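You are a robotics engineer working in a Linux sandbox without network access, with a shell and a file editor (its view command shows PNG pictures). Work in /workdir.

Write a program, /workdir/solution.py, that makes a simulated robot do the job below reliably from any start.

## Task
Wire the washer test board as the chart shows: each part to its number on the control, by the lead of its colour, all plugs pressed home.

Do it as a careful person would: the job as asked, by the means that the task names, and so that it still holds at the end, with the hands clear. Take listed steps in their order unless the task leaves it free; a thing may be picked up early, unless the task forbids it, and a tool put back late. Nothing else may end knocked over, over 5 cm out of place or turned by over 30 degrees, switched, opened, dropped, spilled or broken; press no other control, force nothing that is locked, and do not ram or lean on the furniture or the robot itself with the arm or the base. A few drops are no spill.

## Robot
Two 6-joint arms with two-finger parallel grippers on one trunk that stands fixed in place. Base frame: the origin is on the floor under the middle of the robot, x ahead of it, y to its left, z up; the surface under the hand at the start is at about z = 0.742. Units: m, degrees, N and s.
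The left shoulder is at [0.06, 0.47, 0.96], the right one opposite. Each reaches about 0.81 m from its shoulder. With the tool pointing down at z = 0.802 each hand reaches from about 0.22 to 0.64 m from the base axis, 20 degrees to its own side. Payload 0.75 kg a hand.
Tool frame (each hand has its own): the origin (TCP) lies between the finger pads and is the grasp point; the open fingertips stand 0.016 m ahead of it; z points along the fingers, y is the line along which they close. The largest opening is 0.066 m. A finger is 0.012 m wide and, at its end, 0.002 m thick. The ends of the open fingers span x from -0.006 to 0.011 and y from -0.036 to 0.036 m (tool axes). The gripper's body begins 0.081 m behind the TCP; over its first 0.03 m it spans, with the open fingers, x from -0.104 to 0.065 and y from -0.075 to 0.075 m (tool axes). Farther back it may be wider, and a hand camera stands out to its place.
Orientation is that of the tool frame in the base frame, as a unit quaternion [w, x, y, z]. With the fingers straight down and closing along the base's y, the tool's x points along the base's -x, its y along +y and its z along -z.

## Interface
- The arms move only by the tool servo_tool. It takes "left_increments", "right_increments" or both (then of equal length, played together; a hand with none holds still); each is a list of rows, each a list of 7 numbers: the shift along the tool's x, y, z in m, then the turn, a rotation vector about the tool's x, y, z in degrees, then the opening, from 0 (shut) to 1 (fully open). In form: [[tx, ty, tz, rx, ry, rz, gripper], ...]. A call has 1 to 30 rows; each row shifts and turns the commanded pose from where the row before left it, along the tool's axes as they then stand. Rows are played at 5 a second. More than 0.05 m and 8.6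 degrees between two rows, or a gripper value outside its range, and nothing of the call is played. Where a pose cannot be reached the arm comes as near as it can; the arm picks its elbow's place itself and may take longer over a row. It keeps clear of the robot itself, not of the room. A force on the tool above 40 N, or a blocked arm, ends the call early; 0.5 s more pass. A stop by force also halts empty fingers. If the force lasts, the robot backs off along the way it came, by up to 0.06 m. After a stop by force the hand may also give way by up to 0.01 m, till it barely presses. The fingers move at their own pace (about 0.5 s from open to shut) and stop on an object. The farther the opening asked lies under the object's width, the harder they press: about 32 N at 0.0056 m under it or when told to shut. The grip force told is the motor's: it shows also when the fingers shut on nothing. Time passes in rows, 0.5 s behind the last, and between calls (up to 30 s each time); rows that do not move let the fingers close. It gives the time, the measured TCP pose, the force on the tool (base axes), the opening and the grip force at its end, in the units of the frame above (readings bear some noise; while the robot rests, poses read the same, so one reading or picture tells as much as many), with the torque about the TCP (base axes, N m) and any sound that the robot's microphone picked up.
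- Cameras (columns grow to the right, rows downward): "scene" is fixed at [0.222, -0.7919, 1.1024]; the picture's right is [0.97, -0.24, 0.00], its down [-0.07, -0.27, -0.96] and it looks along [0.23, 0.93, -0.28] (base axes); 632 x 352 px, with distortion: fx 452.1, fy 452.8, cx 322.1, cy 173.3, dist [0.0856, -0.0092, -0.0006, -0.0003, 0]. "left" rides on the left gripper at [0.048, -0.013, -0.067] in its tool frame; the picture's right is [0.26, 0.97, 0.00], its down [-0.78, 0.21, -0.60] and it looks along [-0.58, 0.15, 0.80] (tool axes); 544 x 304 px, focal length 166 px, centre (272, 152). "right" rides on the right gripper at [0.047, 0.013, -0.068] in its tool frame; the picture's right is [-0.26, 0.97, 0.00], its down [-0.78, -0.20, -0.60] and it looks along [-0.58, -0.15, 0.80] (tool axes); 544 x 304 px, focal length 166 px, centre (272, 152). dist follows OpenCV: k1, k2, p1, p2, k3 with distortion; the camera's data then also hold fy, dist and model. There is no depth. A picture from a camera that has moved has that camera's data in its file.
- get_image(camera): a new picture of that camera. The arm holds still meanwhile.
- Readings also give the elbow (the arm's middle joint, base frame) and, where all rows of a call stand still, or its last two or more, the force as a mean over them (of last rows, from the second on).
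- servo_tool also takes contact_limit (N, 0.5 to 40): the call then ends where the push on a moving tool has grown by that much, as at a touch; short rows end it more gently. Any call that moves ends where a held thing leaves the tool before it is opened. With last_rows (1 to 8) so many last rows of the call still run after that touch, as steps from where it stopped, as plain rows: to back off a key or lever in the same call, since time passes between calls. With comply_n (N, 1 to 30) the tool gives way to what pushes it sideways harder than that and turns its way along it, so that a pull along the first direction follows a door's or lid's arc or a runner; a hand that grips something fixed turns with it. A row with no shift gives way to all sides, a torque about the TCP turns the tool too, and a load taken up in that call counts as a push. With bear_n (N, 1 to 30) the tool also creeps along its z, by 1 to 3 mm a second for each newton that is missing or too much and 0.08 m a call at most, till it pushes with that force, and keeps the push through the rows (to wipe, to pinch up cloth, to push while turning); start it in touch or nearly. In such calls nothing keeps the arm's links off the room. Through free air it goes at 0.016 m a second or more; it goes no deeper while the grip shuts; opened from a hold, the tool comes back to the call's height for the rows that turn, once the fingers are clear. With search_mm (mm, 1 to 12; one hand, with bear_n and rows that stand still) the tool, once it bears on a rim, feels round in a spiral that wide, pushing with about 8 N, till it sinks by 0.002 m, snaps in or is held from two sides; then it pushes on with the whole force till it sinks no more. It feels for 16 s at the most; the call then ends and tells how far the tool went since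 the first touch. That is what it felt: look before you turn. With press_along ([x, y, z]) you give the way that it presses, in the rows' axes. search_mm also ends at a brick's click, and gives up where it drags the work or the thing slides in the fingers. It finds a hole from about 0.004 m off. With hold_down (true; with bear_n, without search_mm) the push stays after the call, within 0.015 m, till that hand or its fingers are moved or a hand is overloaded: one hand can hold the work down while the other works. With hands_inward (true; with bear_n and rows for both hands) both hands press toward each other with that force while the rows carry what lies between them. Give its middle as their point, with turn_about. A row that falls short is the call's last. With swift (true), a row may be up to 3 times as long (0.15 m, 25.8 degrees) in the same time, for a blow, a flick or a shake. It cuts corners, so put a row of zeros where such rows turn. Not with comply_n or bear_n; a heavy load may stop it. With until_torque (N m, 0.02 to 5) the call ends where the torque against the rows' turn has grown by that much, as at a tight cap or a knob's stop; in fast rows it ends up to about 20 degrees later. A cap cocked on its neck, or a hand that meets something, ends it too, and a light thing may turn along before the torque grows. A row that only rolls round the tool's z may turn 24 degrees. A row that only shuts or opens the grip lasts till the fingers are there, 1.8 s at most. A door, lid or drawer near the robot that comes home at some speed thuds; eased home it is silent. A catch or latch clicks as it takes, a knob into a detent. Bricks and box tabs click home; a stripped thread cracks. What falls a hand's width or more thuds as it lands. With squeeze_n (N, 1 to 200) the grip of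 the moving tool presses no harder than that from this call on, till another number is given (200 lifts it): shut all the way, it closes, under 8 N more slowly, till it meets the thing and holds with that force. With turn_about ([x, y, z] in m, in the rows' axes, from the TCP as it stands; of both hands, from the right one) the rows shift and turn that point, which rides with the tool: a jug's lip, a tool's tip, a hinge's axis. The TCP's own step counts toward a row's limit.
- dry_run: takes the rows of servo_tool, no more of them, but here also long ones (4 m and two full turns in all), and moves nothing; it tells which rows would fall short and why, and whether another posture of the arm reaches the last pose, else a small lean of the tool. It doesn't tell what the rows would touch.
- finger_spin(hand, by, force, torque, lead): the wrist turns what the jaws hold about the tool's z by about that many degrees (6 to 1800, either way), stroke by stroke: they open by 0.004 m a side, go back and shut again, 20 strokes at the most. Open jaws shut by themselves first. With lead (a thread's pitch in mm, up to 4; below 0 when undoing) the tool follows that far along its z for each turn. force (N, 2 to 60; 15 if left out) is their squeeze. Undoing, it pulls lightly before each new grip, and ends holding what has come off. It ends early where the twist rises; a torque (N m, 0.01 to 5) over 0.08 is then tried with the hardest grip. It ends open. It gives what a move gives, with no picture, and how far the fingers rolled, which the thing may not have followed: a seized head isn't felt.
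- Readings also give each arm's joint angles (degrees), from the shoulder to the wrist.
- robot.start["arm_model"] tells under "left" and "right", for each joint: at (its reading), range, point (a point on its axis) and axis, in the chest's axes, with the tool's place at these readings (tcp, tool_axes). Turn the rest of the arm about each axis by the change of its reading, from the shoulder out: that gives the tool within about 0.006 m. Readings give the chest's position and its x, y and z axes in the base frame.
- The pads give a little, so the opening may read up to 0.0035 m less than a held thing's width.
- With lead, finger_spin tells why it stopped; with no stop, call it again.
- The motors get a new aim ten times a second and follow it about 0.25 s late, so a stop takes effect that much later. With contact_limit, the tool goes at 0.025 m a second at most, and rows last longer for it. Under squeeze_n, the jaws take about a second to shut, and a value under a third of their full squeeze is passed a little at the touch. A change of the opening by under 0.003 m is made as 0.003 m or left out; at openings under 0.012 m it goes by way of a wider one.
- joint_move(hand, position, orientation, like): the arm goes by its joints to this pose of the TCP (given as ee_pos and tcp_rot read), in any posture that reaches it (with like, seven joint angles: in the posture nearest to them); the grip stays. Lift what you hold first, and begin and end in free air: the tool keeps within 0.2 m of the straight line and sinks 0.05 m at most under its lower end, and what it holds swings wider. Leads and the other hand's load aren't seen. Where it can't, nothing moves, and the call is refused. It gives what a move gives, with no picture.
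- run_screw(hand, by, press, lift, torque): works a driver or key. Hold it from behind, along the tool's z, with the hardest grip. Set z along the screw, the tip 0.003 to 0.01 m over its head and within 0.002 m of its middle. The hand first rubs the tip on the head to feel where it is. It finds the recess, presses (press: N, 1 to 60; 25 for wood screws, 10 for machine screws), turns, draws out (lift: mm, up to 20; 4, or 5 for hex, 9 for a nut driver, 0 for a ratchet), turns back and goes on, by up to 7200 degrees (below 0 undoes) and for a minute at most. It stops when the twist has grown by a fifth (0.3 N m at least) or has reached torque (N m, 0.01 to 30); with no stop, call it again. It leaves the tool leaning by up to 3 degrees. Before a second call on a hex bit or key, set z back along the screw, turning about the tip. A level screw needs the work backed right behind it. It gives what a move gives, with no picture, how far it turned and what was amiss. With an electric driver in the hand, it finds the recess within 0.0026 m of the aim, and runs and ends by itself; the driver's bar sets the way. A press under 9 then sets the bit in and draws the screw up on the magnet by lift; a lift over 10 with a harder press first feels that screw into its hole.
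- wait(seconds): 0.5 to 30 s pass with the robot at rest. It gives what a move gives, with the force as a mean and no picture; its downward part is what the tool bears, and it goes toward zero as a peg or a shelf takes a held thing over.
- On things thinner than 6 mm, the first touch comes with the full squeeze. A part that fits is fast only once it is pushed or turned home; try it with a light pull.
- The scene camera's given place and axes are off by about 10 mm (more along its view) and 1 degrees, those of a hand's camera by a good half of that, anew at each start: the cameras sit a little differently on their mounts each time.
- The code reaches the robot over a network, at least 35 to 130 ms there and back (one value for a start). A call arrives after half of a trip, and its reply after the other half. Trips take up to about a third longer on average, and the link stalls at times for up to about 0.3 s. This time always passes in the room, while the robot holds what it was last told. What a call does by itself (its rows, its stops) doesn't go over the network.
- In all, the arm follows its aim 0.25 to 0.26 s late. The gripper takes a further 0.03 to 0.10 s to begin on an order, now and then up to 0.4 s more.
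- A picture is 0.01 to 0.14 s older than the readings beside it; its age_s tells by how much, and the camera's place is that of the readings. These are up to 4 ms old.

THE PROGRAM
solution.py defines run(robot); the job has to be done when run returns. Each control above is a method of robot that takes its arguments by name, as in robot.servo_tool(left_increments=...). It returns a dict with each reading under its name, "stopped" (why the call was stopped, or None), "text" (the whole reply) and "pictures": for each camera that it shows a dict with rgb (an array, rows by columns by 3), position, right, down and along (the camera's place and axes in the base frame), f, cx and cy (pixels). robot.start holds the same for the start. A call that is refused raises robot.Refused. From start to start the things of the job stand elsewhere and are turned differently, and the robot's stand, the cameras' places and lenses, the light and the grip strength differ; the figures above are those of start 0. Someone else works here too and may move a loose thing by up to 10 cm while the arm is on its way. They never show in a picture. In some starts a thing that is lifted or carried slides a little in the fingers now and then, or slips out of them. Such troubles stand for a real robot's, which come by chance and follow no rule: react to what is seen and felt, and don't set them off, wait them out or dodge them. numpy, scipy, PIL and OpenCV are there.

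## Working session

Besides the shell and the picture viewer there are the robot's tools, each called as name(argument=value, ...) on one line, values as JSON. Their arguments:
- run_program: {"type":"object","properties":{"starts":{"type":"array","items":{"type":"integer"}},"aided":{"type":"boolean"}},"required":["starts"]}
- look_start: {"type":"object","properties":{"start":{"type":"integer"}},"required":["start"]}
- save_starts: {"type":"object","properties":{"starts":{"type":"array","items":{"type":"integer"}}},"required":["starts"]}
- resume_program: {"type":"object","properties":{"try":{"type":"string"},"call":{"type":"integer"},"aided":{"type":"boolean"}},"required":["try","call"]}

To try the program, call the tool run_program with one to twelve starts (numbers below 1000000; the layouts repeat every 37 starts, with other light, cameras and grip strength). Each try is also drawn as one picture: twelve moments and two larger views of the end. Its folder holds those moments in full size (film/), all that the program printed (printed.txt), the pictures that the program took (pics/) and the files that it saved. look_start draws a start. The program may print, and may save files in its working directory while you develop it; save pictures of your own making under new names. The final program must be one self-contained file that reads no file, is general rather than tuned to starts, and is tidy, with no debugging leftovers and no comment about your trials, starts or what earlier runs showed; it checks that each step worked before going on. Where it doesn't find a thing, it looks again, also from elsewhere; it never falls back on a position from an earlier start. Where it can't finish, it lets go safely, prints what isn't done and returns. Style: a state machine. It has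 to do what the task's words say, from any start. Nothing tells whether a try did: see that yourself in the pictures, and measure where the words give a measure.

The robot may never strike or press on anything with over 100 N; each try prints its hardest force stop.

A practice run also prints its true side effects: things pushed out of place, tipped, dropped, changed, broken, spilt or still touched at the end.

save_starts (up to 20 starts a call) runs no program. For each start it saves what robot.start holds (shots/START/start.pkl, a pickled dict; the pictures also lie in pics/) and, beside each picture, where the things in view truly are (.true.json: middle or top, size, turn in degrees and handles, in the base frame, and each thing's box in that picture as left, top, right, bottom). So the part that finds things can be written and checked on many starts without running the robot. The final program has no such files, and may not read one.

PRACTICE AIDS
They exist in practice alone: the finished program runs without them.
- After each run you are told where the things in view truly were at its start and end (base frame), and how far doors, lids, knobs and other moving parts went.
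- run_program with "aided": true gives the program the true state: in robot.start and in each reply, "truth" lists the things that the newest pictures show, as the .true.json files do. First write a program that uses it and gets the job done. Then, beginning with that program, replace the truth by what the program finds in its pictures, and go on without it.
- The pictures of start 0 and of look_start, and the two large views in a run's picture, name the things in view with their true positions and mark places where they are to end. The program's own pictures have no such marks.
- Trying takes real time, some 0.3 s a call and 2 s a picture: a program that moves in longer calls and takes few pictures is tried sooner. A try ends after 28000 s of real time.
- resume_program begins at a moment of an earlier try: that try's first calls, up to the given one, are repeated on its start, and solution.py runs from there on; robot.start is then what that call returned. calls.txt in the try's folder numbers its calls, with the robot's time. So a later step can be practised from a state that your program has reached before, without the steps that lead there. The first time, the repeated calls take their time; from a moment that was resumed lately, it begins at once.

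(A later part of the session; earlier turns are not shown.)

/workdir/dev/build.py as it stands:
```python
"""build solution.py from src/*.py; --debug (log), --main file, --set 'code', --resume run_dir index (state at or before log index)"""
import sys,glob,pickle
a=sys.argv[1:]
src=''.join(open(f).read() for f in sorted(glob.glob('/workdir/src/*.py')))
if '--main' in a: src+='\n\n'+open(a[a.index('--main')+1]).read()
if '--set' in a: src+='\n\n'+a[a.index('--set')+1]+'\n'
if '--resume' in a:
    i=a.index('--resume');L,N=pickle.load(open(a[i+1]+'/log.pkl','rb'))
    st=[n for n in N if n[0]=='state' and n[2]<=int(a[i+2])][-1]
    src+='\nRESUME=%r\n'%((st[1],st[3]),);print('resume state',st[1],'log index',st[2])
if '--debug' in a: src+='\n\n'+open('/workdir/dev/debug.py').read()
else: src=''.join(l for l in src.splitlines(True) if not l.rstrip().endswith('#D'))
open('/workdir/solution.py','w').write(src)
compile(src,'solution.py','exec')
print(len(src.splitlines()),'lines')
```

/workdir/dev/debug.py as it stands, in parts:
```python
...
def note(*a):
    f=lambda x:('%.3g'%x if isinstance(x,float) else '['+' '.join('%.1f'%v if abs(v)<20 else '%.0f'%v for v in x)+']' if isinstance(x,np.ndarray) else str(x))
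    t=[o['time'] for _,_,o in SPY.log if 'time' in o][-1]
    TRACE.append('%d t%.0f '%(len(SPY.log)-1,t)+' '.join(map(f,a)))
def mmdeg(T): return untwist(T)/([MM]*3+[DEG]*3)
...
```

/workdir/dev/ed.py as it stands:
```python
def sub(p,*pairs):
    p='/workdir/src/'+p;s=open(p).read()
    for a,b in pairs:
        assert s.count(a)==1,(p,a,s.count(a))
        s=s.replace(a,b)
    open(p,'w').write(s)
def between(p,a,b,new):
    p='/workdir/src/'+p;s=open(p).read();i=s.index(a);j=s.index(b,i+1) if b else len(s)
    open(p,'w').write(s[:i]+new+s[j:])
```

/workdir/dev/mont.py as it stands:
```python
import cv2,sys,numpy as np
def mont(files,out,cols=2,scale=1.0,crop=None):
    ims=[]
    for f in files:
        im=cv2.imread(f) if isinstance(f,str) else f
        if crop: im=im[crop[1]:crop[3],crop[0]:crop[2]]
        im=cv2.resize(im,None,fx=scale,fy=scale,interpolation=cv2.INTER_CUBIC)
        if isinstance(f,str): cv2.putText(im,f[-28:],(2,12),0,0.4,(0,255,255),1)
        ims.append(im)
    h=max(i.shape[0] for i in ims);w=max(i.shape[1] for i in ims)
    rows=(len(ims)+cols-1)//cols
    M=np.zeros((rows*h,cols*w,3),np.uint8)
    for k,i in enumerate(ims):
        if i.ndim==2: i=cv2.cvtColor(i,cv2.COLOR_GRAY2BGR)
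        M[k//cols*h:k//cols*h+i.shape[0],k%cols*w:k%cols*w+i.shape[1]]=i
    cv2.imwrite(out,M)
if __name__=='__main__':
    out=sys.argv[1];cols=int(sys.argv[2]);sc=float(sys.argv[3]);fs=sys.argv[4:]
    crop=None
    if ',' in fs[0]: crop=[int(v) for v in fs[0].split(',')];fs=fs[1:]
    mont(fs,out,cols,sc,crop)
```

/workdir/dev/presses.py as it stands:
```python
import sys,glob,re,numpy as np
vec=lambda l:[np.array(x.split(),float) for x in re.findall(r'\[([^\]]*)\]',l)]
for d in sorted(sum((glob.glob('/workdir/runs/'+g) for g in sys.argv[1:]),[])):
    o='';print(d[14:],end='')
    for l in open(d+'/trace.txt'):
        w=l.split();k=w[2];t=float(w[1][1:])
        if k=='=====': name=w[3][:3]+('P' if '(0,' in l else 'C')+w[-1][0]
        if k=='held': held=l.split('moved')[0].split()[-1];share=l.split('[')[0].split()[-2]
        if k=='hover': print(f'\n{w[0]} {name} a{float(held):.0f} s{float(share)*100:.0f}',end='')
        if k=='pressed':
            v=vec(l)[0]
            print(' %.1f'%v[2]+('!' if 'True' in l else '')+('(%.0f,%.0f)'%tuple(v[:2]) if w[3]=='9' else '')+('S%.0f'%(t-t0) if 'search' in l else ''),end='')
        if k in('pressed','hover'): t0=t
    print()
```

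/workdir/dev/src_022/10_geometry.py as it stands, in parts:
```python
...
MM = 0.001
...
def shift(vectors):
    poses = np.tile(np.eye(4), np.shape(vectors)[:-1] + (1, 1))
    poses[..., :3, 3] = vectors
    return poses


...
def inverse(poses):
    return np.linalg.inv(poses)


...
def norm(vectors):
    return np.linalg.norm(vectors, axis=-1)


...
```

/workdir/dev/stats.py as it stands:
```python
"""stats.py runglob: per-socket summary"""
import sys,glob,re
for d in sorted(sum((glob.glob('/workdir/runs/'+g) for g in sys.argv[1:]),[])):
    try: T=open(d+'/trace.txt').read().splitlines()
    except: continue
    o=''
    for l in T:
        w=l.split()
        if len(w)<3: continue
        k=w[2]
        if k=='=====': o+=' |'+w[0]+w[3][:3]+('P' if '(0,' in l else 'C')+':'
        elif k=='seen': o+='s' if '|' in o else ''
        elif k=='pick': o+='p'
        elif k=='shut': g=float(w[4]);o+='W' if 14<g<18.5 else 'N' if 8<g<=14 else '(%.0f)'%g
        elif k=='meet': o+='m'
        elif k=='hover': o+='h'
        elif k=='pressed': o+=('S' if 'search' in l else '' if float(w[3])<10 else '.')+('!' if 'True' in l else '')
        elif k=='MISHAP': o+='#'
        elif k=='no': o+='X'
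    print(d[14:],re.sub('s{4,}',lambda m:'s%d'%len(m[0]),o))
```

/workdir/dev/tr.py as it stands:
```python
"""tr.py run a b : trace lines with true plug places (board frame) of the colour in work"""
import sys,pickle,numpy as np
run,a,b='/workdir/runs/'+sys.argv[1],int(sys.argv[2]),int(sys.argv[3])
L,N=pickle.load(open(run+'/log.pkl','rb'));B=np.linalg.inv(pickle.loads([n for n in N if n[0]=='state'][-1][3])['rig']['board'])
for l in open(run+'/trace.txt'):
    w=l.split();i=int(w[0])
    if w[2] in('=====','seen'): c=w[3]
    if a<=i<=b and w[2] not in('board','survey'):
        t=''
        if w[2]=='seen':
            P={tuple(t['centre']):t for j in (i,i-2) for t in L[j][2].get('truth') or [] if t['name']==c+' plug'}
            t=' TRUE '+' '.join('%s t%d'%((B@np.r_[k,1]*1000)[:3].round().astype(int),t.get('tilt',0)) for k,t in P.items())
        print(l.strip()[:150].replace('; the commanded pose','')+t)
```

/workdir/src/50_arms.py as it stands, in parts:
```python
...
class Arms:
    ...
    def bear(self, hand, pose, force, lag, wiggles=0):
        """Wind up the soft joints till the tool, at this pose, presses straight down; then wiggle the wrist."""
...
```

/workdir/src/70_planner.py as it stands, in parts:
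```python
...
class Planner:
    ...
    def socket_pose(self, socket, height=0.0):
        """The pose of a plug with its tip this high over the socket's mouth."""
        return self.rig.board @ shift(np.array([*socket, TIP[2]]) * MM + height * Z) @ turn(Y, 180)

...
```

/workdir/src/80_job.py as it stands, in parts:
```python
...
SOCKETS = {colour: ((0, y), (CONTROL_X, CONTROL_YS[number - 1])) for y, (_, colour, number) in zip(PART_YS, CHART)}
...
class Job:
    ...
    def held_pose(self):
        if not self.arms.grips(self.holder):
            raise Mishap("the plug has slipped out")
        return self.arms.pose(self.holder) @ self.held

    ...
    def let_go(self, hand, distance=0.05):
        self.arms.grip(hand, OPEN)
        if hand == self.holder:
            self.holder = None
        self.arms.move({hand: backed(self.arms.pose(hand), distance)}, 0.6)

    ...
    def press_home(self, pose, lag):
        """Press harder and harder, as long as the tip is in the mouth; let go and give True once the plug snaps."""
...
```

```bash
cd /workdir && cat > dev/final.py <<'E'
"""final.py runs: last true place of each plug relative to its nearest socket (needs aided run)"""
exec(open('/workdir/dev/load.py').read())
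for d in sorted(sum((glob.glob('/workdir/runs/'+g) for g in sys.argv[1:]),[])):
    L,N=pickle.load(open(d+'/log.pkl','rb'));B=inverse(pickle.loads([n for n in N if n[0]=='state'][-1][3])['rig']['board'])
    last={};z0=min(t['centre'][2] for t in L[0][2]['truth'] if 'plug' in t['name'])
    for n,k,o in L:
        for t in o.get('truth') or []:
            if 'plug' in t['name']:
                p=(B@np.r_[t['centre'],1])[:3]/MM
                for s in SOCKETS[t['name'].split()[0]]:
                    if norm(p[:2]-s)<8 and p[2]<20: last[t['name'][:3]+'PC'[s[0]>0]]=(round((t['centre'][2]-z0)/MM),t.get('tilt'));tt=t
    print(d[14:],*[f'{k}{v[0]}/{v[1]:.0f}' for k,v in last.items()])
print(tt)
E
python3 dev/final.py '022_*' '020_*'; ls runs/026_start0
```

```text
020_start0 greP52/4 greC53/4
020_start1 greP52/2 greC52/2 yelP52/2 yelC52/1 redP52/1 redC52/0 blaP52/1 bluC52/1 bluP51/0
020_start19 greP51/1 greC52/2 yelP51/1 yelC51/1 redP51/0 redC51/1 blaP51/0 blaC51/1 bluC51/1 bluP52/3
020_start3 greP52/0 greC52/0 yelP52/2 yelC52/2 redP52/2 redC52/1 blaP52/1 bluC52/1 bluP52/1
020_start35 greP52/0 greC52/3 yelP52/1 yelC52/0 redP52/1 redC52/1 blaP52/3 bluC52/1 bluP52/2
020_start4 greP53/2 greC52/1 yelP52/0 yelC52/0 redP52/1 redC52/0 blaP52/2 blaC52/1 bluC52/2 bluP52/1
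022_start0 greP51/1 greC51/0 yelP51/1 yelC51/1 redP51/0 redC51/1 blaP51/1 blaC51/1 bluC55/7
022_start1 greP52/1 greC51/1 yelP52/1 yelC51/0 redP52/1 redC51/0 blaP52/1 bluP51/0
022_start2 greP52/2 greC52/1 yelP52/2 yelC52/1 redP52/0 redC55/5 blaP52/1 blaC52/0 bluC52/0 bluP53/4
022_start21 greP52/1 yelP53/3 yelC52/1 redP52/2 redC53/3 blaC52/2 bluC52/1 bluP52/1
022_start6 greP52/2 yelP52/2 yelC51/0 redP52/1 redC51/0 blaP52/3 blaC55/3 bluP52/3
022_start8 greP51/0 greC52/2 yelP52/0 yelC52/1 redP51/0 redC51/0 blaP52/1 blaC52/2 bluC51/0 bluP52/2
{'name': 'black plug', 'centre': [0.404, -0.132, 0.808], 'size': [0.018, 0.012, 0.041], 'yaw': -92.0, 'tilt': 1, 'foot_top_z': [0.787, 0.828]}
calls.txt
film
film.png
log.pkl
pics
printed.txt
solution.py
trace.txt
```

```bash
cd /workdir && cat > /tmp/e.py <<'E'
exec(open('/workdir/dev/ed.py').read())
between('80_job.py','    def press_home(','    # States','''    def press_home(self, pose, lag):
        """While the tip is in the mouth, press harder till the plug snaps, and once more; then let go and give True."""
        arms, hand, snapped = self.arms, self.holder, False
        for force, depth in ((13, 0.8), (19, 1.8), (24, 2.5), (28, 2.5), (22, 2.5)):
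            if snapped or self.depth() < depth * MM:
                break
            snapped = "snap" in arms.sounds
            pose = shift((arms.pose(hand)[2, 3] - pose[2, 3] - 2 * MM) * Z) @ pose
            arms.bear(hand, pose, 17 if snapped else force, lag, 5)
            note("pressed", force, "snap" in arms.sounds, mmdeg(inverse(self.plan.socket_pose(self.socket)) @ self.held_pose()), np.array(arms.reply[hand + "_contact_force"]))  #D
        arms.bear(hand, shift((arms.pose(hand)[2, 3] - pose[2, 3]) * Z) @ pose, -4, lag)
        if "snap" in arms.sounds:
            self.seated.add(self.socket)
            self.stuck.discard(self.socket)
            self.let_go(hand)
        return self.socket in self.seated

''')
E
python3 /tmp/e.py; python3 dev/build.py --debug --resume runs/022_start0 149 --set '
_ph=Job.press_home
def _first(s,pose,lag):
    Job.press_home=_ph
    s.arms.bear(s.holder,pose,13,lag);s.arms.bear(s.holder,pose,-4,lag);return False
Job.press_home=_first;Job.choose=Job.meet=lambda s:None;Job.report=lambda s:None'
```

```text
resume state insert log index 144
1541 lines
```

resume_program(try="022_start0", call=144, aided=true)

```text
start 0: the program ran to its end; ended at 268 s after 28 calls; force stops 0; side effects: none; picture: runs/027_start0/film.png
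truly, at the start (base frame, m): yellow lead middle [0.561, 0.438, 0.744]; yellow plug middle [0.516, 0.343, 0.748], turned 168.0 degrees; yellow plug middle [0.563, 0.333, 0.748], turned 168.0 degrees; red lead middle [0.433, -0.283, 0.744]; red plug middle [0.358, -0.209, 0.748], turned 32.0 degrees; red plug middle [0.398, -0.184, 0.748], turned 32.0 degrees; blue lead middle [0.28, 0.435, 0.744]; blue plug middle [0.279, 0.329, 0.748], turned -167.0 degrees; blue plug middle [0.326, 0.34, 0.748], turned -167.0 degrees; green lead middle [0.638, -0.256, 0.744]; green plug middle [0.548, -0.2, 0.748], turned 45.0 degrees; green plug middle [0.582, -0.166, 0.748], turned 45.0 degrees; black lead middle [0.385, 0.461, 0.744]; black plug middle [0.363, 0.357, 0.748], turned -179.0 degrees; black plug middle [0.411, 0.358, 0.748], turned -179.0 degrees
truly, at the end (base frame, m): yellow lead middle [0.561, 0.438, 0.744]; yellow plug middle [0.516, 0.343, 0.748], turned 168.0 degrees; red lead middle [0.433, -0.283, 0.744]; red plug middle [0.358, -0.209, 0.748], turned 32.0 degrees; red plug middle [0.398, -0.184, 0.748], turned 32.0 degrees; blue lead middle [0.28, 0.435, 0.744]; blue plug middle [0.279, 0.329, 0.748], turned -167.0 degrees; blue plug middle [0.326, 0.34, 0.748], turned -167.0 degrees; green lead middle [0.498, -0.003, 0.822]; green plug middle [0.399, 0.0, 0.799], turned 96.0 degrees; green plug middle [0.536, -0.02, 0.799], turned 96.0 degrees; black lead middle [0.385, 0.461, 0.744]; black plug middle [0.363, 0.357, 0.748], turned -179.0 degrees; black plug middle [0.411, 0.358, 0.748], turned -179.0 degrees; wiring chart middle [0.737, 0.121, 0.874], turned -78.0 degrees
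real 57 s, cpu 0 s, pics 3
```

```bash
cd /workdir && cat runs/027_start0/trace.txt
```

```text
1 t230 held right 0.729 79.2 [5.0 15.0] 39.7 moved [-0.1 -0.0] 2.42
7 t235 hover [-0.4 0.2 -3.1 -0.2 -0.0 0.1] [51 54 57 -38 48 70]
8 t236 pressed 2 False [-0.9 0.1 0.2 0.1 -0.5 0.0] [-2.9 -3.0 6.8]
9 t238 pressed 9 False [-0.9 0.5 2.3 0.1 -0.4 -0.1] [-0.8 -1.3 10.3]
10 t240 pressed 9 False [-0.9 0.6 3.5 0.5 -0.4 -0.3] [-0.3 -0.5 8.5]
13 t243 held right 0.593 65.2 [5.5 14.5] 43.7 moved [0.5 -0.6] 4
13 t243 depth 3.59
21 t250 regrip 16.9 [-0.0 -35 -0.0] [50 56 51 -31 52 62]
22 t254 pressed 13 False [0.1 0.4 6.1 0.1 -0.3 0.3] [-1.6 -2.0 13.2]
23 t257 pressed 19 False [0.2 0.6 7.7 -0.0 -0.1 0.4] [4.4 5.3 17.8]
24 t260 pressed 24 True [0.9 0.6 9.9 0.2 -0.1 0.5] [-1.7 -2.0 21]
25 t263 pressed 28 True [0.7 0.8 10.1 0.1 -0.0 0.4] [-3.1 -2.8 17.6]
```

```bash
cd /workdir && python3 dev/build.py --debug && rm -rf dev/src_028 && cp -r src dev/src_028
```

```text
1531 lines
```

run_program(starts=[37,38,39,72,41,70], aided=true)

```text
start 37: the program ran to its end; ended at 1140 s after 697 calls; force stops 2, the hardest at 40 N; side effects: none; picture: runs/028_start37/film.png
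truly, at the start (base frame, m): yellow lead middle [0.561, 0.438, 0.743]; yellow plug middle [0.516, 0.343, 0.746], turned 168.0 degrees; yellow plug middle [0.562, 0.333, 0.746], turned 168.0 degrees; red lead middle [0.433, -0.283, 0.743]; red plug middle [0.358, -0.209, 0.746], turned 32.0 degrees; red plug middle [0.398, -0.184, 0.746], turned 32.0 degrees; blue lead middle [0.279, 0.435, 0.743]; blue plug middle [0.279, 0.329, 0.746], turned -167.0 degrees; blue plug middle [0.326, 0.34, 0.746], turned -167.0 degrees; green lead middle [0.638, -0.256, 0.743]; green plug middle [0.548, -0.2, 0.746], turned 45.0 degrees; green plug middle [0.582, -0.166, 0.746], turned 45.0 degrees; black lead middle [0.384, 0.461, 0.743]; black plug middle [0.363, 0.357, 0.746], turned -179.0 degrees; black plug middle [0.411, 0.358, 0.746], turned -179.0 degrees; wiring chart middle [0.737, 0.121, 0.873], turned -78.0 degrees
truly, at the end (base frame, m): yellow lead middle [0.486, 0.208, 0.811]; yellow plug middle [0.379, 0.215, 0.797], turned 95.0 degrees; yellow plug middle [0.521, 0.136, 0.797], turned 96.0 degrees; red lead middle [0.464, 0.123, 0.828]; red plug middle [0.386, 0.144, 0.797], turned -84.0 degrees; red plug middle [0.517, 0.188, 0.798], turned -85.0 degrees; blue lead middle [0.476, 0.089, 0.881]; blue plug middle [0.393, 0.072, 0.798], turned 94.0 degrees; blue plug middle [0.531, 0.032, 0.797], turned 96.0 degrees; green lead middle [0.497, 0.006, 0.815]; green plug middle [0.398, 0.001, 0.798], turned 95.0 degrees; green plug middle [0.536, -0.02, 0.798], turned 95.0 degrees; black lead middle [0.457, 0.0, 0.873]; black plug middle [0.526, 0.084, 0.798], turned 95.0 degrees; black plug middle [0.406, -0.071, 0.797], turned 95.0 degrees
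In pick: stopped in row 4 (left hand): the force on the tool passed its limit at 40 N (the readings are from after the stop); the commanded pose is now the measured one
In meet: stopped in row 16 (left hand): the force on the tool passed its limit at 40 N (the readings are from after the stop); the commanded pose is now the measured one
real 1638 s, cpu 104 s, pics 202

start 38: the program ran to its end; ended at 1217 s after 676 calls; force stops 0; side effects: none; picture: runs/028_start38/film.png
truly, at the start (base frame, m): yellow lead middle [0.626, 0.429, 0.743]; yellow plug middle [0.578, 0.335, 0.747], turned 166.0 degrees; yellow plug middle [0.625, 0.324, 0.747], turned 166.0 degrees; red lead middle [0.43, -0.321, 0.743]; red plug middle [0.426, -0.216, 0.747], turned -11.0 degrees; red plug middle [0.473, -0.225, 0.747], turned -11.0 degrees; blue lead middle [0.4, 0.426, 0.743]; blue plug middle [0.356, 0.329, 0.747], turned 169.0 degrees; blue plug middle [0.404, 0.32, 0.747], turned 169.0 degrees; green lead middle [0.56, -0.347, 0.743]; green plug middle [0.549, -0.242, 0.747], turned -7.0 degrees; green plug middle [0.597, -0.248, 0.747], turned -7.0 degrees; black lead middle [0.487, 0.439, 0.743]; black plug middle [0.471, 0.334, 0.747], turned -176.0 degrees; black plug middle [0.519, 0.338, 0.747], turned -176.0 degrees
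truly, at the end (base frame, m): yellow lead middle [0.534, 0.166, 0.802]; yellow plug middle [0.451, 0.186, 0.798], turned 95.0 degrees; yellow plug middle [0.593, 0.108, 0.798], turned -84.0 degrees; red lead middle [0.544, 0.161, 0.811]; red plug middle [0.458, 0.114, 0.798], turned -84.0 degrees; red plug middle [0.589, 0.159, 0.799], turned -84.0 degrees; blue lead middle [0.548, 0.014, 0.806]; blue plug middle [0.465, 0.042, 0.798], turned 97.0 degrees; blue plug middle [0.604, 0.004, 0.799], turned -84.0 degrees; green lead middle [0.562, -0.051, 0.81]; green plug middle [0.472, -0.029, 0.798], turned 96.0 degrees; green plug middle [0.608, -0.047, 0.8], turned 96.0 degrees; black lead middle [0.512, 0.0, 0.824]; black plug middle [0.598, 0.056, 0.798], turned -84.0 degrees; black plug middle [0.479, -0.101, 0.799], turned -84.0 degrees
real 1765 s, cpu 95 s, pics 178

start 39: the program ran to its end; ended at 981 s after 586 calls; force stops 0; side effects: none; picture: runs/028_start39/film.png
truly, at the start (base frame, m): yellow lead middle [0.476, 0.286, 0.74]; yellow plug middle [0.447, 0.184, 0.743], turned 177.0 degrees; yellow plug middle [0.495, 0.182, 0.743], turned 177.0 degrees; red lead middle [0.269, -0.414, 0.74]; red plug middle [0.246, -0.311, 0.743], turned 0.0 degrees; red plug middle [0.294, -0.311, 0.743], turned 0.0 degrees; blue lead middle [0.264, 0.291, 0.74]; blue plug middle [0.234, 0.189, 0.743], turned 177.0 degrees; blue plug middle [0.282, 0.186, 0.743], turned 177.0 degrees; green lead middle [0.416, -0.461, 0.74]; green plug middle [0.405, -0.356, 0.743], turned -7.0 degrees; green plug middle [0.452, -0.361, 0.743], turned -7.0 degrees; black lead middle [0.363, 0.28, 0.74]; black plug middle [0.355, 0.174, 0.743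], turned -171.0 degrees; black plug middle [0.403, 0.181, 0.743], turned -171.0 degrees; wiring chart middle [0.667, 0.025, 0.87], turned -79.0 degrees
truly, at the end (base frame, m): yellow lead middle [0.42, 0.028, 0.8]; yellow plug middle [0.342, 0.075, 0.795], turned 87.0 degrees; yellow plug middle [0.473, -0.021, 0.795], turned 88.0 degrees; red lead middle [0.408, -0.005, 0.805]; red plug middle [0.475, 0.031, 0.795], turned 89.0 degrees; red plug middle [0.34, 0.003, 0.795], turned -91.0 degrees; blue lead middle [0.436, -0.082, 0.833]; blue plug middle [0.338, -0.069, 0.795], turned 88.0 degrees; blue plug middle [0.47, -0.125, 0.795], turned -92.0 degrees; green lead middle [0.443, -0.135, 0.814]; green plug middle [0.469, -0.178, 0.795], turned 88.0 degrees; green plug middle [0.336, -0.141, 0.795], turned 89.0 degrees; black lead middle [0.409, -0.14, 0.815]; black plug middle [0.472, -0.073, 0.795], turned 88.0 degrees; black plug middle [0.333, -0.213, 0.795], turned -92.0 degrees
In pick: stopped in row 6 (left hand): the held thing left the tool; the commanded pose is now the measured one
real 1339 s, cpu 89 s, pics 169

start 72: the program ran to its end; ended at 968 s after 587 calls; force stops 0; side effects: none; picture: runs/028_start72/film.png
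truly, at the start (base frame, m): yellow lead middle [0.57, 0.334, 0.75]; yellow plug middle [0.524, 0.239, 0.754], turned 168.0 degrees; yellow plug middle [0.571, 0.228, 0.754], turned 168.0 degrees; red lead middle [0.393, -0.38, 0.75]; red plug middle [0.367, -0.277, 0.754], turned 1.0 degrees; red plug middle [0.415, -0.276, 0.754], turned 1.0 degrees; blue lead middle [0.364, 0.326, 0.751]; blue plug middle [0.305, 0.244, 0.754], turned 159.0 degrees; blue plug middle [0.321, 0.229, 0.754], turned 146.0 degrees; green lead middle [0.509, -0.402, 0.75]; green plug middle [0.498, -0.297, 0.754], turned -7.0 degrees; green plug middle [0.546, -0.303, 0.754], turned -7.0 degrees; black lead middle [0.414, 0.311, 0.751]; black plug middle [0.391, 0.208, 0.754], turned 180.0 degrees; black plug middle [0.436, 0.208, 0.754], turned -180.0 degrees
truly, at the end (base frame, m): yellow lead middle [0.478, 0.059, 0.813]; yellow plug middle [0.392, 0.094, 0.805], turned 91.0 degrees; yellow plug middle [0.529, 0.006, 0.805], turned -87.0 degrees; red lead middle [0.496, 0.013, 0.828]; red plug middle [0.528, 0.058, 0.805], turned -88.0 degrees; red plug middle [0.395, 0.022, 0.805], turned -88.0 degrees; blue lead middle [0.458, -0.122, 0.837]; blue plug middle [0.397, -0.05, 0.805], turned -89.0 degrees; blue plug middle [0.532, -0.098, 0.805], turned 91.0 degrees; green lead middle [0.507, -0.112, 0.826]; green plug middle [0.534, -0.15, 0.805], turned 92.0 degrees; green plug middle [0.399, -0.122, 0.805], turned 92.0 degrees; black lead middle [0.47, -0.118, 0.827]; black plug middle [0.402, -0.194, 0.805], turned -89.0 degrees; black plug middle [0.531, -0.046, 0.805], turned -89.0 degrees
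real 1334 s, cpu 84 s, pics 167

start 41: the program ran to its end; ended at 984 s after 582 calls; force stops 0; side effects: none; picture: runs/028_start41/film.png
truly, at the start (base frame, m): yellow lead middle [0.526, 0.2, 0.74]; yellow plug middle [0.532, 0.094, 0.743], turned -164.0 degrees; yellow plug middle [0.578, 0.108, 0.743], turned -164.0 degrees; red lead middle [0.237, -0.426, 0.74]; red plug middle [0.233, -0.32, 0.743], turned -11.0 degrees; red plug middle [0.28, -0.329, 0.743], turned -11.0 degrees; blue lead middle [0.259, 0.28, 0.74]; blue plug middle [0.188, 0.201, 0.743], turned 151.0 degrees; blue plug middle [0.23, 0.178, 0.743], turned 151.0 degrees; green lead middle [0.46, -0.46, 0.74]; green plug middle [0.405, -0.369, 0.743], turned 18.0 degrees; green plug middle [0.451, -0.355, 0.743], turned 18.0 degrees; black lead middle [0.361, 0.279, 0.74]; black plug middle [0.305, 0.189, 0.743], turned 161.0 degrees; black plug middle [0.351, 0.173, 0.743], turned 161.0 degrees; wiring chart middle [0.698, -0.151, 0.87], turned -97.0 degrees
truly, at the end (base frame, m): yellow lead middle [0.392, 0.031, 0.803]; yellow plug middle [0.306, 0.069, 0.795], turned 90.0 degrees; yellow plug middle [0.442, -0.02, 0.795], turned -89.0 degrees; red lead middle [0.374, -0.003, 0.803]; red plug middle [0.441, 0.031, 0.795], turned 90.0 degrees; red plug middle [0.307, -0.002, 0.795], turned -88.0 degrees; blue lead middle [0.403, -0.08, 0.82]; blue plug middle [0.308, -0.075, 0.795], turned 90.0 degrees; blue plug middle [0.443, -0.124, 0.795], turned -91.0 degrees; green lead middle [0.415, -0.133, 0.814]; green plug middle [0.444, -0.177, 0.795], turned 90.0 degrees; green plug middle [0.309, -0.146, 0.795], turned 91.0 degrees; black lead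 middle [0.37, -0.157, 0.8]; black plug middle [0.442, -0.072, 0.795], turned 89.0 degrees; black plug middle [0.311, -0.218, 0.796], turned -90.0 degrees
real 1375 s, cpu 82 s, pics 159

start 70: the program ran to its end; ended at 1076 s after 624 calls; force stops 0; side effects: none; picture: runs/028_start70/film.png
truly, at the start (base frame, m): yellow lead middle [0.57, 0.459, 0.747]; yellow plug middle [0.542, 0.356, 0.75], turned 178.0 degrees; yellow plug middle [0.59, 0.355, 0.75], turned 178.0 degrees; red lead middle [0.374, -0.3, 0.747]; red plug middle [0.389, -0.196, 0.75], turned -21.0 degrees; red plug middle [0.434, -0.213, 0.75], turned -21.0 degrees; blue lead middle [0.279, 0.365, 0.747]; blue plug middle [0.289, 0.26, 0.75], turned -162.0 degrees; blue plug middle [0.334, 0.275, 0.75], turned -162.0 degrees; green lead middle [0.592, -0.32, 0.747]; green plug middle [0.556, -0.221, 0.75], turned 7.0 degrees; green plug middle [0.603, -0.215, 0.75], turned 7.0 degrees; black lead middle [0.471, 0.451, 0.747]; black plug middle [0.437, 0.351, 0.75], turned 174.0 degrees; black plug middle [0.485, 0.346, 0.75], turned 174.0 degrees; wiring chart middle [0.748, 0.091, 0.877], turned -91.0 degrees
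truly, at the end (base frame, m): yellow lead middle [0.506, 0.187, 0.808]; yellow plug middle [0.416, 0.201, 0.802], turned 95.0 degrees; yellow plug middle [0.558, 0.122, 0.802], turned -84.0 degrees; red lead middle [0.512, 0.107, 0.82]; red plug middle [0.423, 0.129, 0.802], turned -84.0 degrees; red plug middle [0.553, 0.174, 0.802], turned 95.0 degrees; blue lead middle [0.502, 0.022, 0.886]; blue plug middle [0.429, 0.057, 0.802], turned -84.0 degrees; blue plug middle [0.568, 0.018, 0.802], turned 95.0 degrees; green lead middle [0.532, -0.051, 0.809]; green plug middle [0.436, -0.014, 0.802], turned 96.0 degrees; green plug middle [0.573, -0.034, 0.802], turned -84.0 degrees; black lead middle [0.526, -0.014, 0.82]; black plug middle [0.563, 0.07, 0.802], turned 95.0 degrees; black plug middle [0.443, -0.086, 0.802], turned -83.0 degrees
In pick: stopped in row 6 (left hand): the held thing left the tool; the commanded pose is now the measured one
real 1424 s, cpu 88 s, pics 177
```

```bash
cd /workdir && python3 dev/stats.py '028_*'; python3 dev/presses.py '028_*' | awk '{printf "%s; ", $0} /start/{print ""}' | sed 's/(-\?[0-9],-\?[0-9])//g'; echo; grep -h "STOP\|MISHAP\|blocked" runs/028_*/trace.txt | cut -c1-100
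```

```text
028_start37  |47greP:sppWmWWh.!.! |96greC:sppNmNWh....!.! |154yelP:sppWmWWh..!.! |207yelC:sppNmNWh..!.! |265redP:sppWmWh..!.! |314redC:sppNmWWh.!.! |363blaP:sppWmWh.!.! |404blaC:sppWmWh.!.! |444bluC:sppWmWWh.!.! |498bluP:s7ppW#m#mNWh..!.! |624blaP:ssppWmWWh..!.!
028_start38  |47greP:sppWmWWh..!.! |99greC:sppNmNWhSh..!.! |167yelP:sppWmWWh.!.! |216yelC:sppWmWWhS.h.!.! |286redP:sppWmWh.!.! |329redC:ssppNmNWh..!.! |385blaP:sppWmWhShShS.hSmWWh.!.! |502blaC:ssppWmWh.!.! |549bluC:sppWm(21)Wh.......... |614bluP:sppWmWh..!.!
028_start39  |47greP:sppWm(21)WWh..!.! |103greC:sppWmWWh.!.! |151yelP:sppWmWWh.!.! |204yelC:sppWmNWh..!.! |252redP:sppWmWh.!.! |295redC:ssppWmWWh.!.! |351blaP:sppW# |368blaP:sppWmWhSh.!.! |423blaC:ssppWmWWh.!.! |479bluC:sppWmWh.!.! |523bluP:sppWmNWh.!.!
028_start41  |47greP:sppWmWWhS.!.! |98greC:sppWmWWh.!.! |149yelP:sppWmWWh.!.! |203yelC:sppWmWWh...!.! |260redP:sppWmWh..!.! |305redC:sppWmWWh..!.! |359blaP:sppWmWhSh.!.! |412blaC:ssppWmWWh.!.! |471bluC:sppWmWh..!.! |516bluP:sppWmNWhS.!.!
028_start70  |47greP:sppWm(21)WWh..!.! |106greC:sppWmWWh.!.! |157yelP:sppWmWWh.!.! |208yelC:sppWmWWh.!.! |256redP:sppWmWh..!.! |302redC:sppWmNWh..!.! |351blaP:sppW# |369blaP:sppWmWh..!.! |412blaC:sppWmWhS..... |465blaC:sppWmWWhS.!.! |515bluC:sppWmWWh.!.! |563bluP:ssppWmWh..!.!
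028_start72  |47greP:sppWmWWh.!.! |97greC:sppWmWWhS.!.! |147yelP:sppWmWWh.!.! |196yelC:spp(20) |211yelC:sppWmWWh..!.! |265redP:sppWmWh..!.! |312redC:sppNmWNWh..!.! |374blaP:sppWmWh.!.! |416blaC:sssppNmWWh.!.! |476bluC:sppWmWh.!.! |518bluP:sppWmWWh.!.!
028_start37; 
89 grePr a31 s67 1.2 3.4 9.1! 9.3!; 143 greCr a36 s71 0.7 1.8 4.1 5.2 5.5 8.2 9.1! 10.0!; 198 yelPl a27 s63 1.1 3.0 4.0 6.9 8.8! 8.9!; 257 yelCl a27 s66 1.2 3.4 4.9 9.1! 9.3!; 305 redPl a28 s70 0.5 2.4 3.7 6.5 9.2! 9.4!; 356 redCl a23 s58 1.4 3.5 8.4! 8.6!; 397 blaPr a30 s66 1.4 3.7 8.9! 9.4!; 437 blaCl a34 s64 1.5 4.0 9.0! 9.4!; 491 bluCl a36 s65 1.2 3.5 8.8! 9.2!; 603 bluPl a34 s64 -1.7 -1.8 2.3 4.3 6.3! 6.4!; 674 blaPr a29 s68 1.0 2.7 4.0 4.9 9.3! 9.4!; 028_start38; 
90 grePr a32 s52 0.9 1.0 4.3 6.9 9.6! 9.7!; 145 greCr a53 s60 -3.3 0.6 0.6 0.9S19; 158 greCr a58 s58 1.3 2.7 3.9 6.6 9.1! 9.3!; 209 yelPl a26 s66 0.9 3.5 8.7! 9.5!; 264 yelCl a34 s64 0.1 0.2 0.2 1.1S19 1.3; 279 yelCl a45 s65 1.1 3.6 9.3! 9.5!; 322 redPl a33 s66 1.1 4.4 9.1! 9.3!; 377 redCl a29 s60 1.8 3.7 6.5 9.2! 9.3!; 422 blaPr a34 s57 -2.3 -0.7 -0.0 0.8S19; 436 blaPr a35 s58 -1.9 -0.5 0.3 1.5S19; 448 blaPr a38 s57 -1.8 -0.2 0.7 1.3S19 1.5; 461 blaPr a40 s61 -1.7 -0.4 0.7 1.4(10,16)S14; 495 blaPr a30 s53 2.1 3.9 8.8! 10.1!; 542 blaCl a46 s74 1.7 4.6 9.3! 9.6!; 590 bluCr a61 s65 1.4 2.4 3.1 3.4 3.5 3.6 3.7 3.7 5.4 6.3 8.9 10.3 11.7; 654 bluPl a30 s67 1.4 4.0 7.3 9.6! 9.7!; 028_start39; 
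95 grePr a28 s72 1.2 3.0 5.3 9.2! 9.3!; 144 greCr a25 s75 2.0 3.9 9.2! 9.7!; 197 yelPl a29 s60 1.1 3.4 7.7! 8.8!; 244 yelCl a40 s51 0.6 3.1 4.5 8.5! 8.7!; 288 redPl a33 s61 0.6 3.3 8.3! 8.8!; 344 redCl a29 s61 1.4 3.5 8.2! 8.8!; 404 blaPr a23 s71 -2.8 -2.2 0.4 0.2(-8,-12)S18; 416 blaPr a22 s70 2.0 3.1 7.5! 8.9!; 472 blaCr a23 s69 2.1 4.8 10.0! 10.2!; 516 bluCr a24 s67 1.8 3.6 8.2! 9.1!; 565 bluPr a31 s71 1.1 2.5 3.9 8.9! 9.1!; 028_start41; 
87 grePr a31 s70 0.3 0.4 0.4 7.1S18 9.1! 9.3!; 142 greCr a25 s74 1.5 3.3 8.9! 9.1!; 196 yelPl a30 s60 1.3 3.7 8.9! 9.1!; 250 yelCl a34 s60 0.6 3.0 3.4 4.5 7.0 8.8! 8.8!; 297 redPl a31 s62 1.2 3.1 4.7 9.0! 9.1!; 350 redCl a32 s60 0.2 2.9 3.5 5.0 9.2! 9.3!; 393 blaPr a34 s64 -2.2 0.3(2,10) 0.3 0.5S17; 405 blaPr a33 s68 1.9 3.5 8.7! 9.1!; 463 blaCr a26 s64 1.7 2.3 4.6 9.1! 9.3!; 507 bluCr a24 s68 0.6 0.8 3.7 4.8 8.9! 9.0!; 558 bluPr a32 s65 0.5 0.5 0.5 5.1S19 8.7! 9.3!; 028_start70; 
98 grePr a35 s62 0.8 3.4 7.5 9.4! 9.7!; 150 greCr a43 s56 1.1 3.7 9.4! 10.2!; 201 yelPl a32 s63 1.6 3.7 9.1! 9.4!; 248 yelCl a34 s58 1.0 2.8 3.8 8.5! 9.2!; 294 redPl a28 s62 0.9 3.5 6.8 8.8! 8.9!; 342 redCl a23 s59 0.4 0.4 5.1 5.4 8.6! 10.1!; 404 blaPr a26 s56 1.5 3.5 7.6 9.4! 9.5!; 443 blaCl a39 s58 0.2 0.4 0.9 3.8S19 4.9 5.8 7.8 21.0 21.0; 505 blaCl a35 s62 0.2 0.5 0.8 8.1S14 10.0! 10.4!; 556 bluCl a50 s66 1.5 3.9 9.2! 9.5!; 602 bluPl a33 s56 1.2 3.3 6.4 9.3! 9.5!; 028_start72; 
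90 grePr a25 s67 1.5 3.2 8.6! 9.1!; 137 greCr a28 s68 0.4 0.3 0.4 7.4S16 9.2! 9.3!; 189 yelPl a29 s75 0.9 3.9 8.8! 9.1!; 256 yelCl a44 s75 0.3 1.4 3.2 5.0 8.7! 8.8!; 304 redPl a29 s75 0.7 3.3 6.4 8.6! 8.7!; 365 redCl a28 s72 0.4 2.5 3.7 4.4 8.7! 9.0!; 409 blaPr a29 s68 2.1 4.4 9.1! 9.8!; 469 blaCr a35 s64 1.7 3.4 8.7! 9.1!; 510 bluCr a27 s66 0.9 2.1 4.3 9.1! 9.3!; 564 bluPr a31 s66 0.4 2.1 2.9 7.4! 7.6!; 
570 t951 STOP stopped in row 4 (left hand): the force on the tool passed its limit at 40 N (the read
570 t951 MISHAP pick stopped in row 4 (left hand): the force on the tool passed its limit at 40 N (t
571 t959 STOP stopped in row 16 (left hand): the force on the tool passed its limit at 40 N (the rea
571 t959 MISHAP meet stopped in row 16 (left hand): the force on the tool passed its limit at 40 N (
151 t279 STOP stopped in row 1 (right hand): the force on the tool changed by as much as was asked; 
270 t482 STOP stopped in row 1 (left hand): the force on the tool changed by as much as was asked; t
428 t769 STOP stopped in row 1 (right hand): the force on the tool changed by as much as was asked; 
442 t801 STOP stopped in row 1 (right hand): the force on the tool changed by as much as was asked; 
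454 t832 STOP stopped in row 1 (right hand): the force on the tool changed by as much as was asked; 
467 t861 STOP stopped in row 1 (right hand): the force on the tool changed by as much as was asked; 
315 t530 blocked [-0.7 -4.1 9.0]
365 t611 STOP stopped in row 6 (left hand): the held thing left the tool; the commanded pose is now 
365 t611 MISHAP pick stopped in row 6 (left hand): the held thing left the tool; the commanded pose 
410 t706 STOP stopped in row 1 (right hand): the force on the tool changed by as much as was asked; 
93 t181 STOP stopped in row 1 (right hand): the force on the tool changed by as much as was asked; t
399 t685 STOP stopped in row 1 (right hand): the force on the tool changed by as much as was asked; 
564 t958 STOP stopped in row 1 (right hand): the force on the tool changed by as much as was asked; 
366 t612 STOP stopped in row 6 (left hand): the held thing left the tool; the commanded pose is now 
366 t612 MISHAP pick stopped in row 6 (left hand): the held thing left the tool; the commanded pose 
449 t771 STOP stopped in row 1 (left hand): the force on the tool changed by as much as was asked; t
510 t874 STOP stopped in row 4 (left hand): it sank and bears again, or is held from two sides; the 
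142 t248 STOP stopped in row 4 (right hand): it sank and bears again, or is held from two sides; the
```

View /workdir/runs/028_start37/film.png

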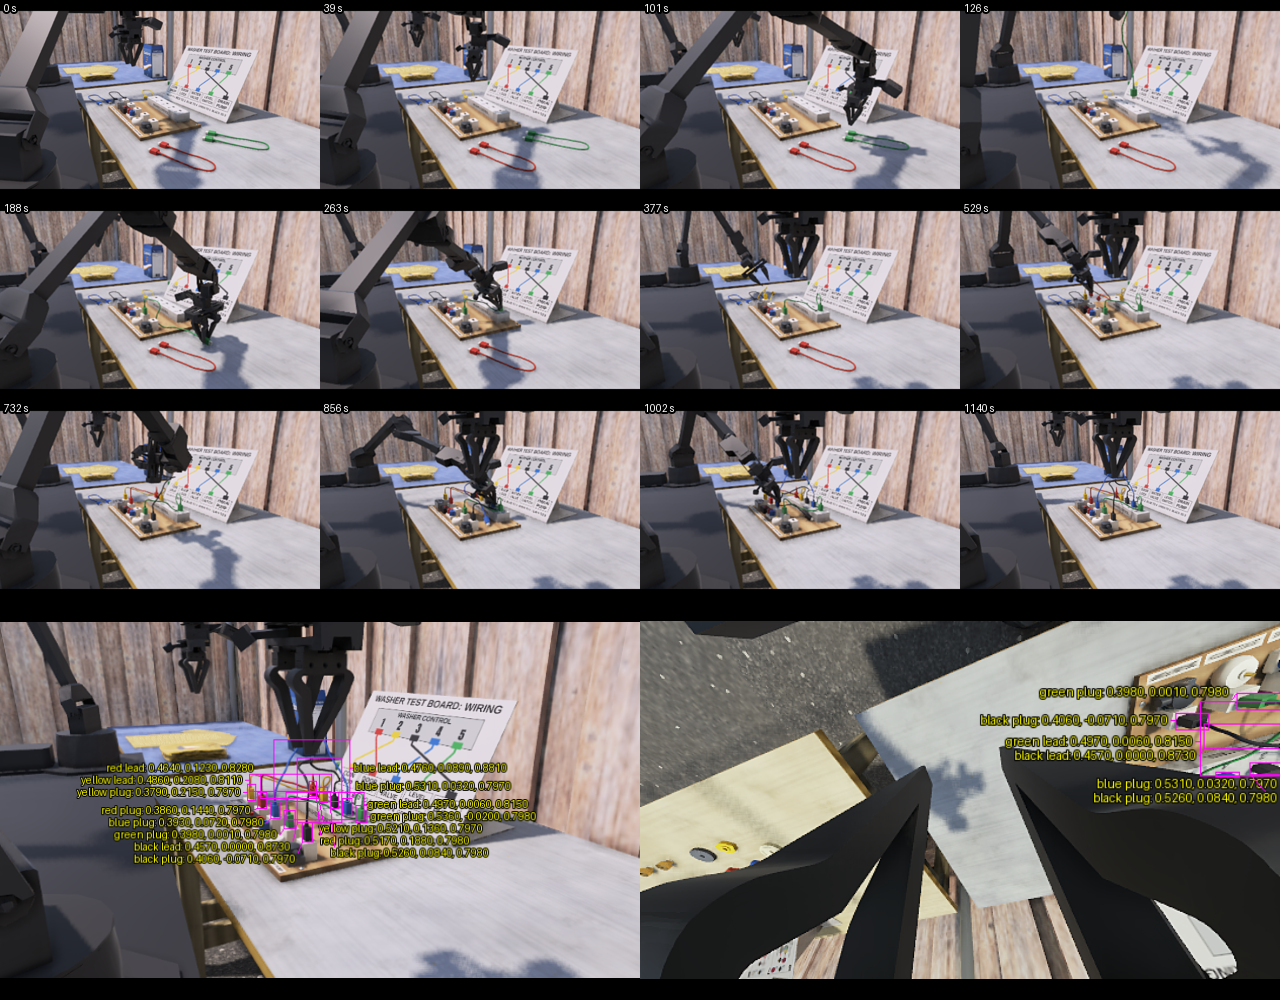

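```bash
cd /workdir && python3 dev/tr.py 028_start37 498 626 | grep -v pressed | cut -c1-190; echo; python3 dev/tr.py 028_start38 584 614| cut -c1-120; echo; python3 dev/tr.py 028_start39 351 372;python3 dev/tr.py 028_start70 351 372
```

```text
498 t859 ===== blue (0, 0) left
505 t869 seen blue [61 -132 -16.2 67] [61 -131 -15.5 45] [63 -133 -18.5 31] [61 -135 -14.0 14.5] [65 -126 -25 30] TRUE [  61 -134  -15] t39 [135 -55  12] t0
511 t876 seen blue [61 -132 -16.1 61] [61 -125 -25 27] [174 2.6 -25 33] TRUE [  61 -134  -15] t39 [135 -55  12] t0
517 t883 seen blue [61 -132 -16.3 60] [62 -131 -15.0 39] [40 -152 8.8 16.8] [66 -126 -22 32] TRUE [  61 -134  -15] t39 [135 -55  12] t0
529 t897 seen blue [62 -132 -17.2 68] [63 -132 -21 48] [64 -131 -21 44] [63 -130 -18.1 31] [61 -129 -16.6 19.2] TRUE [  61 -134  -15] t39 [135 -55  12] t0
535 t904 seen blue [166 -25 -28 32] [-17.4 -24 6.3 40] [173 -18.5 -39 33] [162 -34 -26 38] [164 -37 -27 31] TRUE [  61 -134  -15] t39 [135 -55  12] t0
542 t916 seen blue [-27 -10.5 0.3 30] [-34 -8.1 2.6 35] [142 -65 4.5 18.8] [172 -103 -39 31] TRUE [  61 -134  -15] t39 [135 -55  12] t0
548 t924 seen blue [330 -23 6.7 38] TRUE [  61 -134  -15] t39 [135 -55  12] t0
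562 t942 pick left 0.575 6.23 [61 -132 -15.2] [33 -15.8 -44] [6.5 -37 19.3]
564 t944 pick left 0.567 5.45 [61 -131 -14.1] [34 -18.9 -42] [4.9 -37 14.5]
569 t949 shut left 17.1 [4.9 0.5 15.0] 37.2
570 t951 STOP stopped in row 4 (left hand): the force on the tool passed its limit at 40 N (the readings are from after the stop) 
570 t951 MISHAP pick stopped in row 4 (left hand): the force on the tool passed its limit at 40 N (the readings are from after the stop); the commande
570 t951 meet 1.72 [42 -46 208] [1.0 0.1 0.1] 0.201 [32 29 79 64 62 88] [34 38 81 101 65 -25] [30 30 83 74 62 79]
571 t959 STOP stopped in row 16 (left hand): the force on the tool passed its limit at 40 N (the readings are from after the stop)
571 t959 MISHAP meet stopped in row 16 (left hand): the force on the tool passed its limit at 40 N (the readings are from after the stop); the command
571 t959 meet 1.41 [19.5 -60 195] [1.0 -0.3 0.1] 0.201 [34 32 76 64 66 62] [33 37 77 85 70 -29] [32 35 76 72 69 56]
575 t969 held left right 0.658 82.2 [1.7 16.5] 38.7 moved [-3.2 1.5] 1.52
582 t977 shut right 10.9 [-4.6 0.7 19.5] 135
587 t980 held left right 0.646 134 [-4.2 20] 133 moved [0.4 0.9] -1.83
591 t985 shut left 17.1 [6.5 -0.6 14.1] 30.1
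595 t987 held left right 0.64 126 [9.3 14.7] 32 moved [2.7 0.5] 1.92
598 t996 held left 0.636 72.4 [11.3 14.9] 33.6 moved [2.0 0.3] 1.62
603 t1000 hover [-0.4 -1.2 -3.9 0.2 -0.0 0.1] [61 35 91 -42 47 93]
624 t1031 inspected 9
624 t1031 ===== black (0, -144) right

588 t1064 held right 0.65 66.7 [7.9 16.8] 60.8 moved [-1.4 1.5] -1.75
590 t1066 hover [-0.3 0.0 -3.3 -0.0 -0.1 0.1] [51 66 44 -66 43 86]
591 t1066 pressed 2 False [-0.2 -0.1 1.4 0.3 -0.2 -0.0] [-9.1 -9.2 6.8]
592 t1067 pressed 9 False [-0.1 0.3 2.4 0.2 -0.2 0.1] [-10.5 -10.0 9.4]
593 t1070 pressed 9 False [-0.9 0.5 3.1 0.3 -0.3 -0.1] [-4.6 -2.5 8.4]
594 t1072 pressed 13 False [-1.0 0.5 3.4 0.3 -0.2 -0.0] [-2.9 -1.8 7.5]
595 t1075 pressed 19 False [-1.0 0.5 3.5 0.4 -0.3 0.0] [-7.2 -7.2 9.8]
596 t1078 pressed 24 False [-1.2 0.5 3.6 0.4 -0.2 0.0] [-9.8 -7.7 10.7]
597 t1080 pressed 28 False [-2.2 0.9 3.7 0.2 -0.4 0.2] [-9.5 -10.8 9.8]
598 t1083 pressed 22 False [-2.2 0.9 3.7 0.2 -0.4 0.1] [-10.5 -10.5 10.0]
600 t1085 held right 0.505 51.8 [7.6 16.9] 62.2 moved [-0.3 0.1] 1.32
600 t1085 depth 3.36
606 t1095 regrip 20.1 [-11.8 -44 -28] [42 61 48 -8.4 27 11.2]
607 t1099 pressed 13 False [2.0 -1.0 5.4 0.7 0.9 0.7] [-2.5 -1.2 14.0]
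608 t1102 pressed 19 False [2.9 -1.4 6.3 0.9 1.3 0.9] [-1.0 0.7 18.7]
609 t1105 pressed 24 False [4.6 -2.2 8.9 1.3 1.7 0.8] [4.3 5.9 22]
610 t1108 pressed 28 False [5.7 -2.8 10.3 1.5 2.0 1.0] [5.8 5.9 26]
611 t1111 pressed 22 False [4.9 -2.6 11.7 1.2 1.9 0.9] [-5.2 -3.9 22]
614 t1117 ===== blue (0, 0) left

351 t591 ===== black (0, -144) right
357 t599 seen black [9.1 244 -37 69] [56 253 -39 76] [-0.1 332 -38 28] [-5.5 318 10.4 17.1] [-145 146 -40 15.8] TRUE [  9 248 -38] t90 [ 57 257 -38] t90
359 t603 pick left 0.72 0.16 [9.3 244 -38] [-57 -0.0 0.0] [0.0 105 -0.0]
361 t604 pick left 0.743 0.439 [9.3 244 -39] [-57 -1.5 -1.8] [0.0 105 -0.0]
364 t608 shut left 17 [13.8 -1.0 15.6] -105
365 t611 STOP stopped in row 6 (left hand): the held thing left the tool is now the measured one
365 t611 MISHAP pick stopped in row 6 (left hand): the held thing left the tool is now the measured one
368 t617 ===== black (0, -144) right
351 t589 ===== black (0, -144) right
357 t596 seen black [82 283 -39 73] [35 291 -40 66] [83 283 -40 33] [37 294 -37 32] [85 287 -38 33] TRUE [ 43 287 -40] t90 [ 90 278 -40] t90
359 t603 pick left 0.753 0.125 [82 282 -40] [-57 -1.8 -1.5] [150 -0.0 100]
361 t605 pick left 0.705 0.111 [82 282 -41] [-57 -1.3 -0.7] [150 -0.0 100]
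365 t610 shut left 16.9 [-5.8 -0.5 17.8] 112
366 t612 STOP stopped in row 6 (left hand): the held thing left the tool is now the measured one
366 t612 MISHAP pick stopped in row 6 (left hand): the held thing left the tool is now the measured one
369 t618 ===== black (0, -144) right
```

```bash
cd /workdir && cat dev/shots.py dev/mont.py; ls runs/028_start38/pics | sed -n '100,125p' | tr '\n' ' '
```

```text
"""shots.py run out.png cols half scale idx... : crops round the plug estimate with outline"""
exec(open('/workdir/dev/load.py').read())
run,out,cols,half,s=sys.argv[1],sys.argv[2],int(sys.argv[3]),int(sys.argv[4]),int(sys.argv[5])
L,N=load_log(run)
pics={i:(c,p,last) for i,c,p,last,_ in log_pics(L)}
want=sys.argv[6:]
ims=[]
for n in N:
    if n[0]!='shot': continue
    _,tag,i,T,vp=n
    if not any((w==tag) or (w.isdigit() and int(w)==i) or ('-' in w and int(w.split('-')[0])<=i<=int(w.split('-')[1])) for w in want): continue
    v=log_view(*pics[i]);im=canvas(v,s);draw(im,v,PLUG,T,s,(255,0,255),.6)
    c=v.project(place(T)[None])[0];x0=int(np.clip(c[0]-half,0,544-2*half));y0=int(np.clip(c[1]-half,0,304-2*half))
    ims.append(label(im[y0*s:(y0+2*half)*s,x0*s:(x0+2*half)*s].copy(),f'{i} {tag} {v.hand[0]}'))
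while len(ims)%cols: ims.append(ims[0]*0)
cv2.imwrite(out,np.vstack([np.hstack(ims[k:k+cols]) for k in range(0,len(ims),cols)]))
import cv2,sys,numpy as np
def mont(files,out,cols=2,scale=1.0,crop=None):
    ims=[]
    for f in files:
        im=cv2.imread(f) if isinstance(f,str) else f
        if crop: im=im[crop[1]:crop[3],crop[0]:crop[2]]
        im=cv2.resize(im,None,fx=scale,fy=scale,interpolation=cv2.INTER_CUBIC)
        if isinstance(f,str): cv2.putText(im,f[-28:],(2,12),0,0.4,(0,255,255),1)
        ims.append(im)
    h=max(i.shape[0] for i in ims);w=max(i.shape[1] for i in ims)
    rows=(len(ims)+cols-1)//cols
    M=np.zeros((rows*h,cols*w,3),np.uint8)
    for k,i in enumerate(ims):
        if i.ndim==2: i=cv2.cvtColor(i,cv2.COLOR_GRAY2BGR)
        M[k//cols*h:k//cols*h+i.shape[0],k%cols*w:k%cols*w+i.shape[1]]=i
    cv2.imwrite(out,M)
if __name__=='__main__':
    out=sys.argv[1];cols=int(sys.argv[2]);sc=float(sys.argv[3]);fs=sys.argv[4:]
    crop=None
    if ',' in fs[0]: crop=[int(v) for v in fs[0].split(',')];fs=fs[1:]
    mont(fs,out,cols,sc,crop)
153_right.png 161_left.json 161_left.png 162_right.json 162_right.png 167_right.json 167_right.png 180_right.json 180_right.png 182_right.json 182_right.png 199_left.json 199_left.png 201_left.json 201_left.png 203_left.json 203_left.png 205_left.json 205_left.png 207_left.json 207_left.png 214_left.json 214_left.png 217_left.json 217_left.png 218_right.json 
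```

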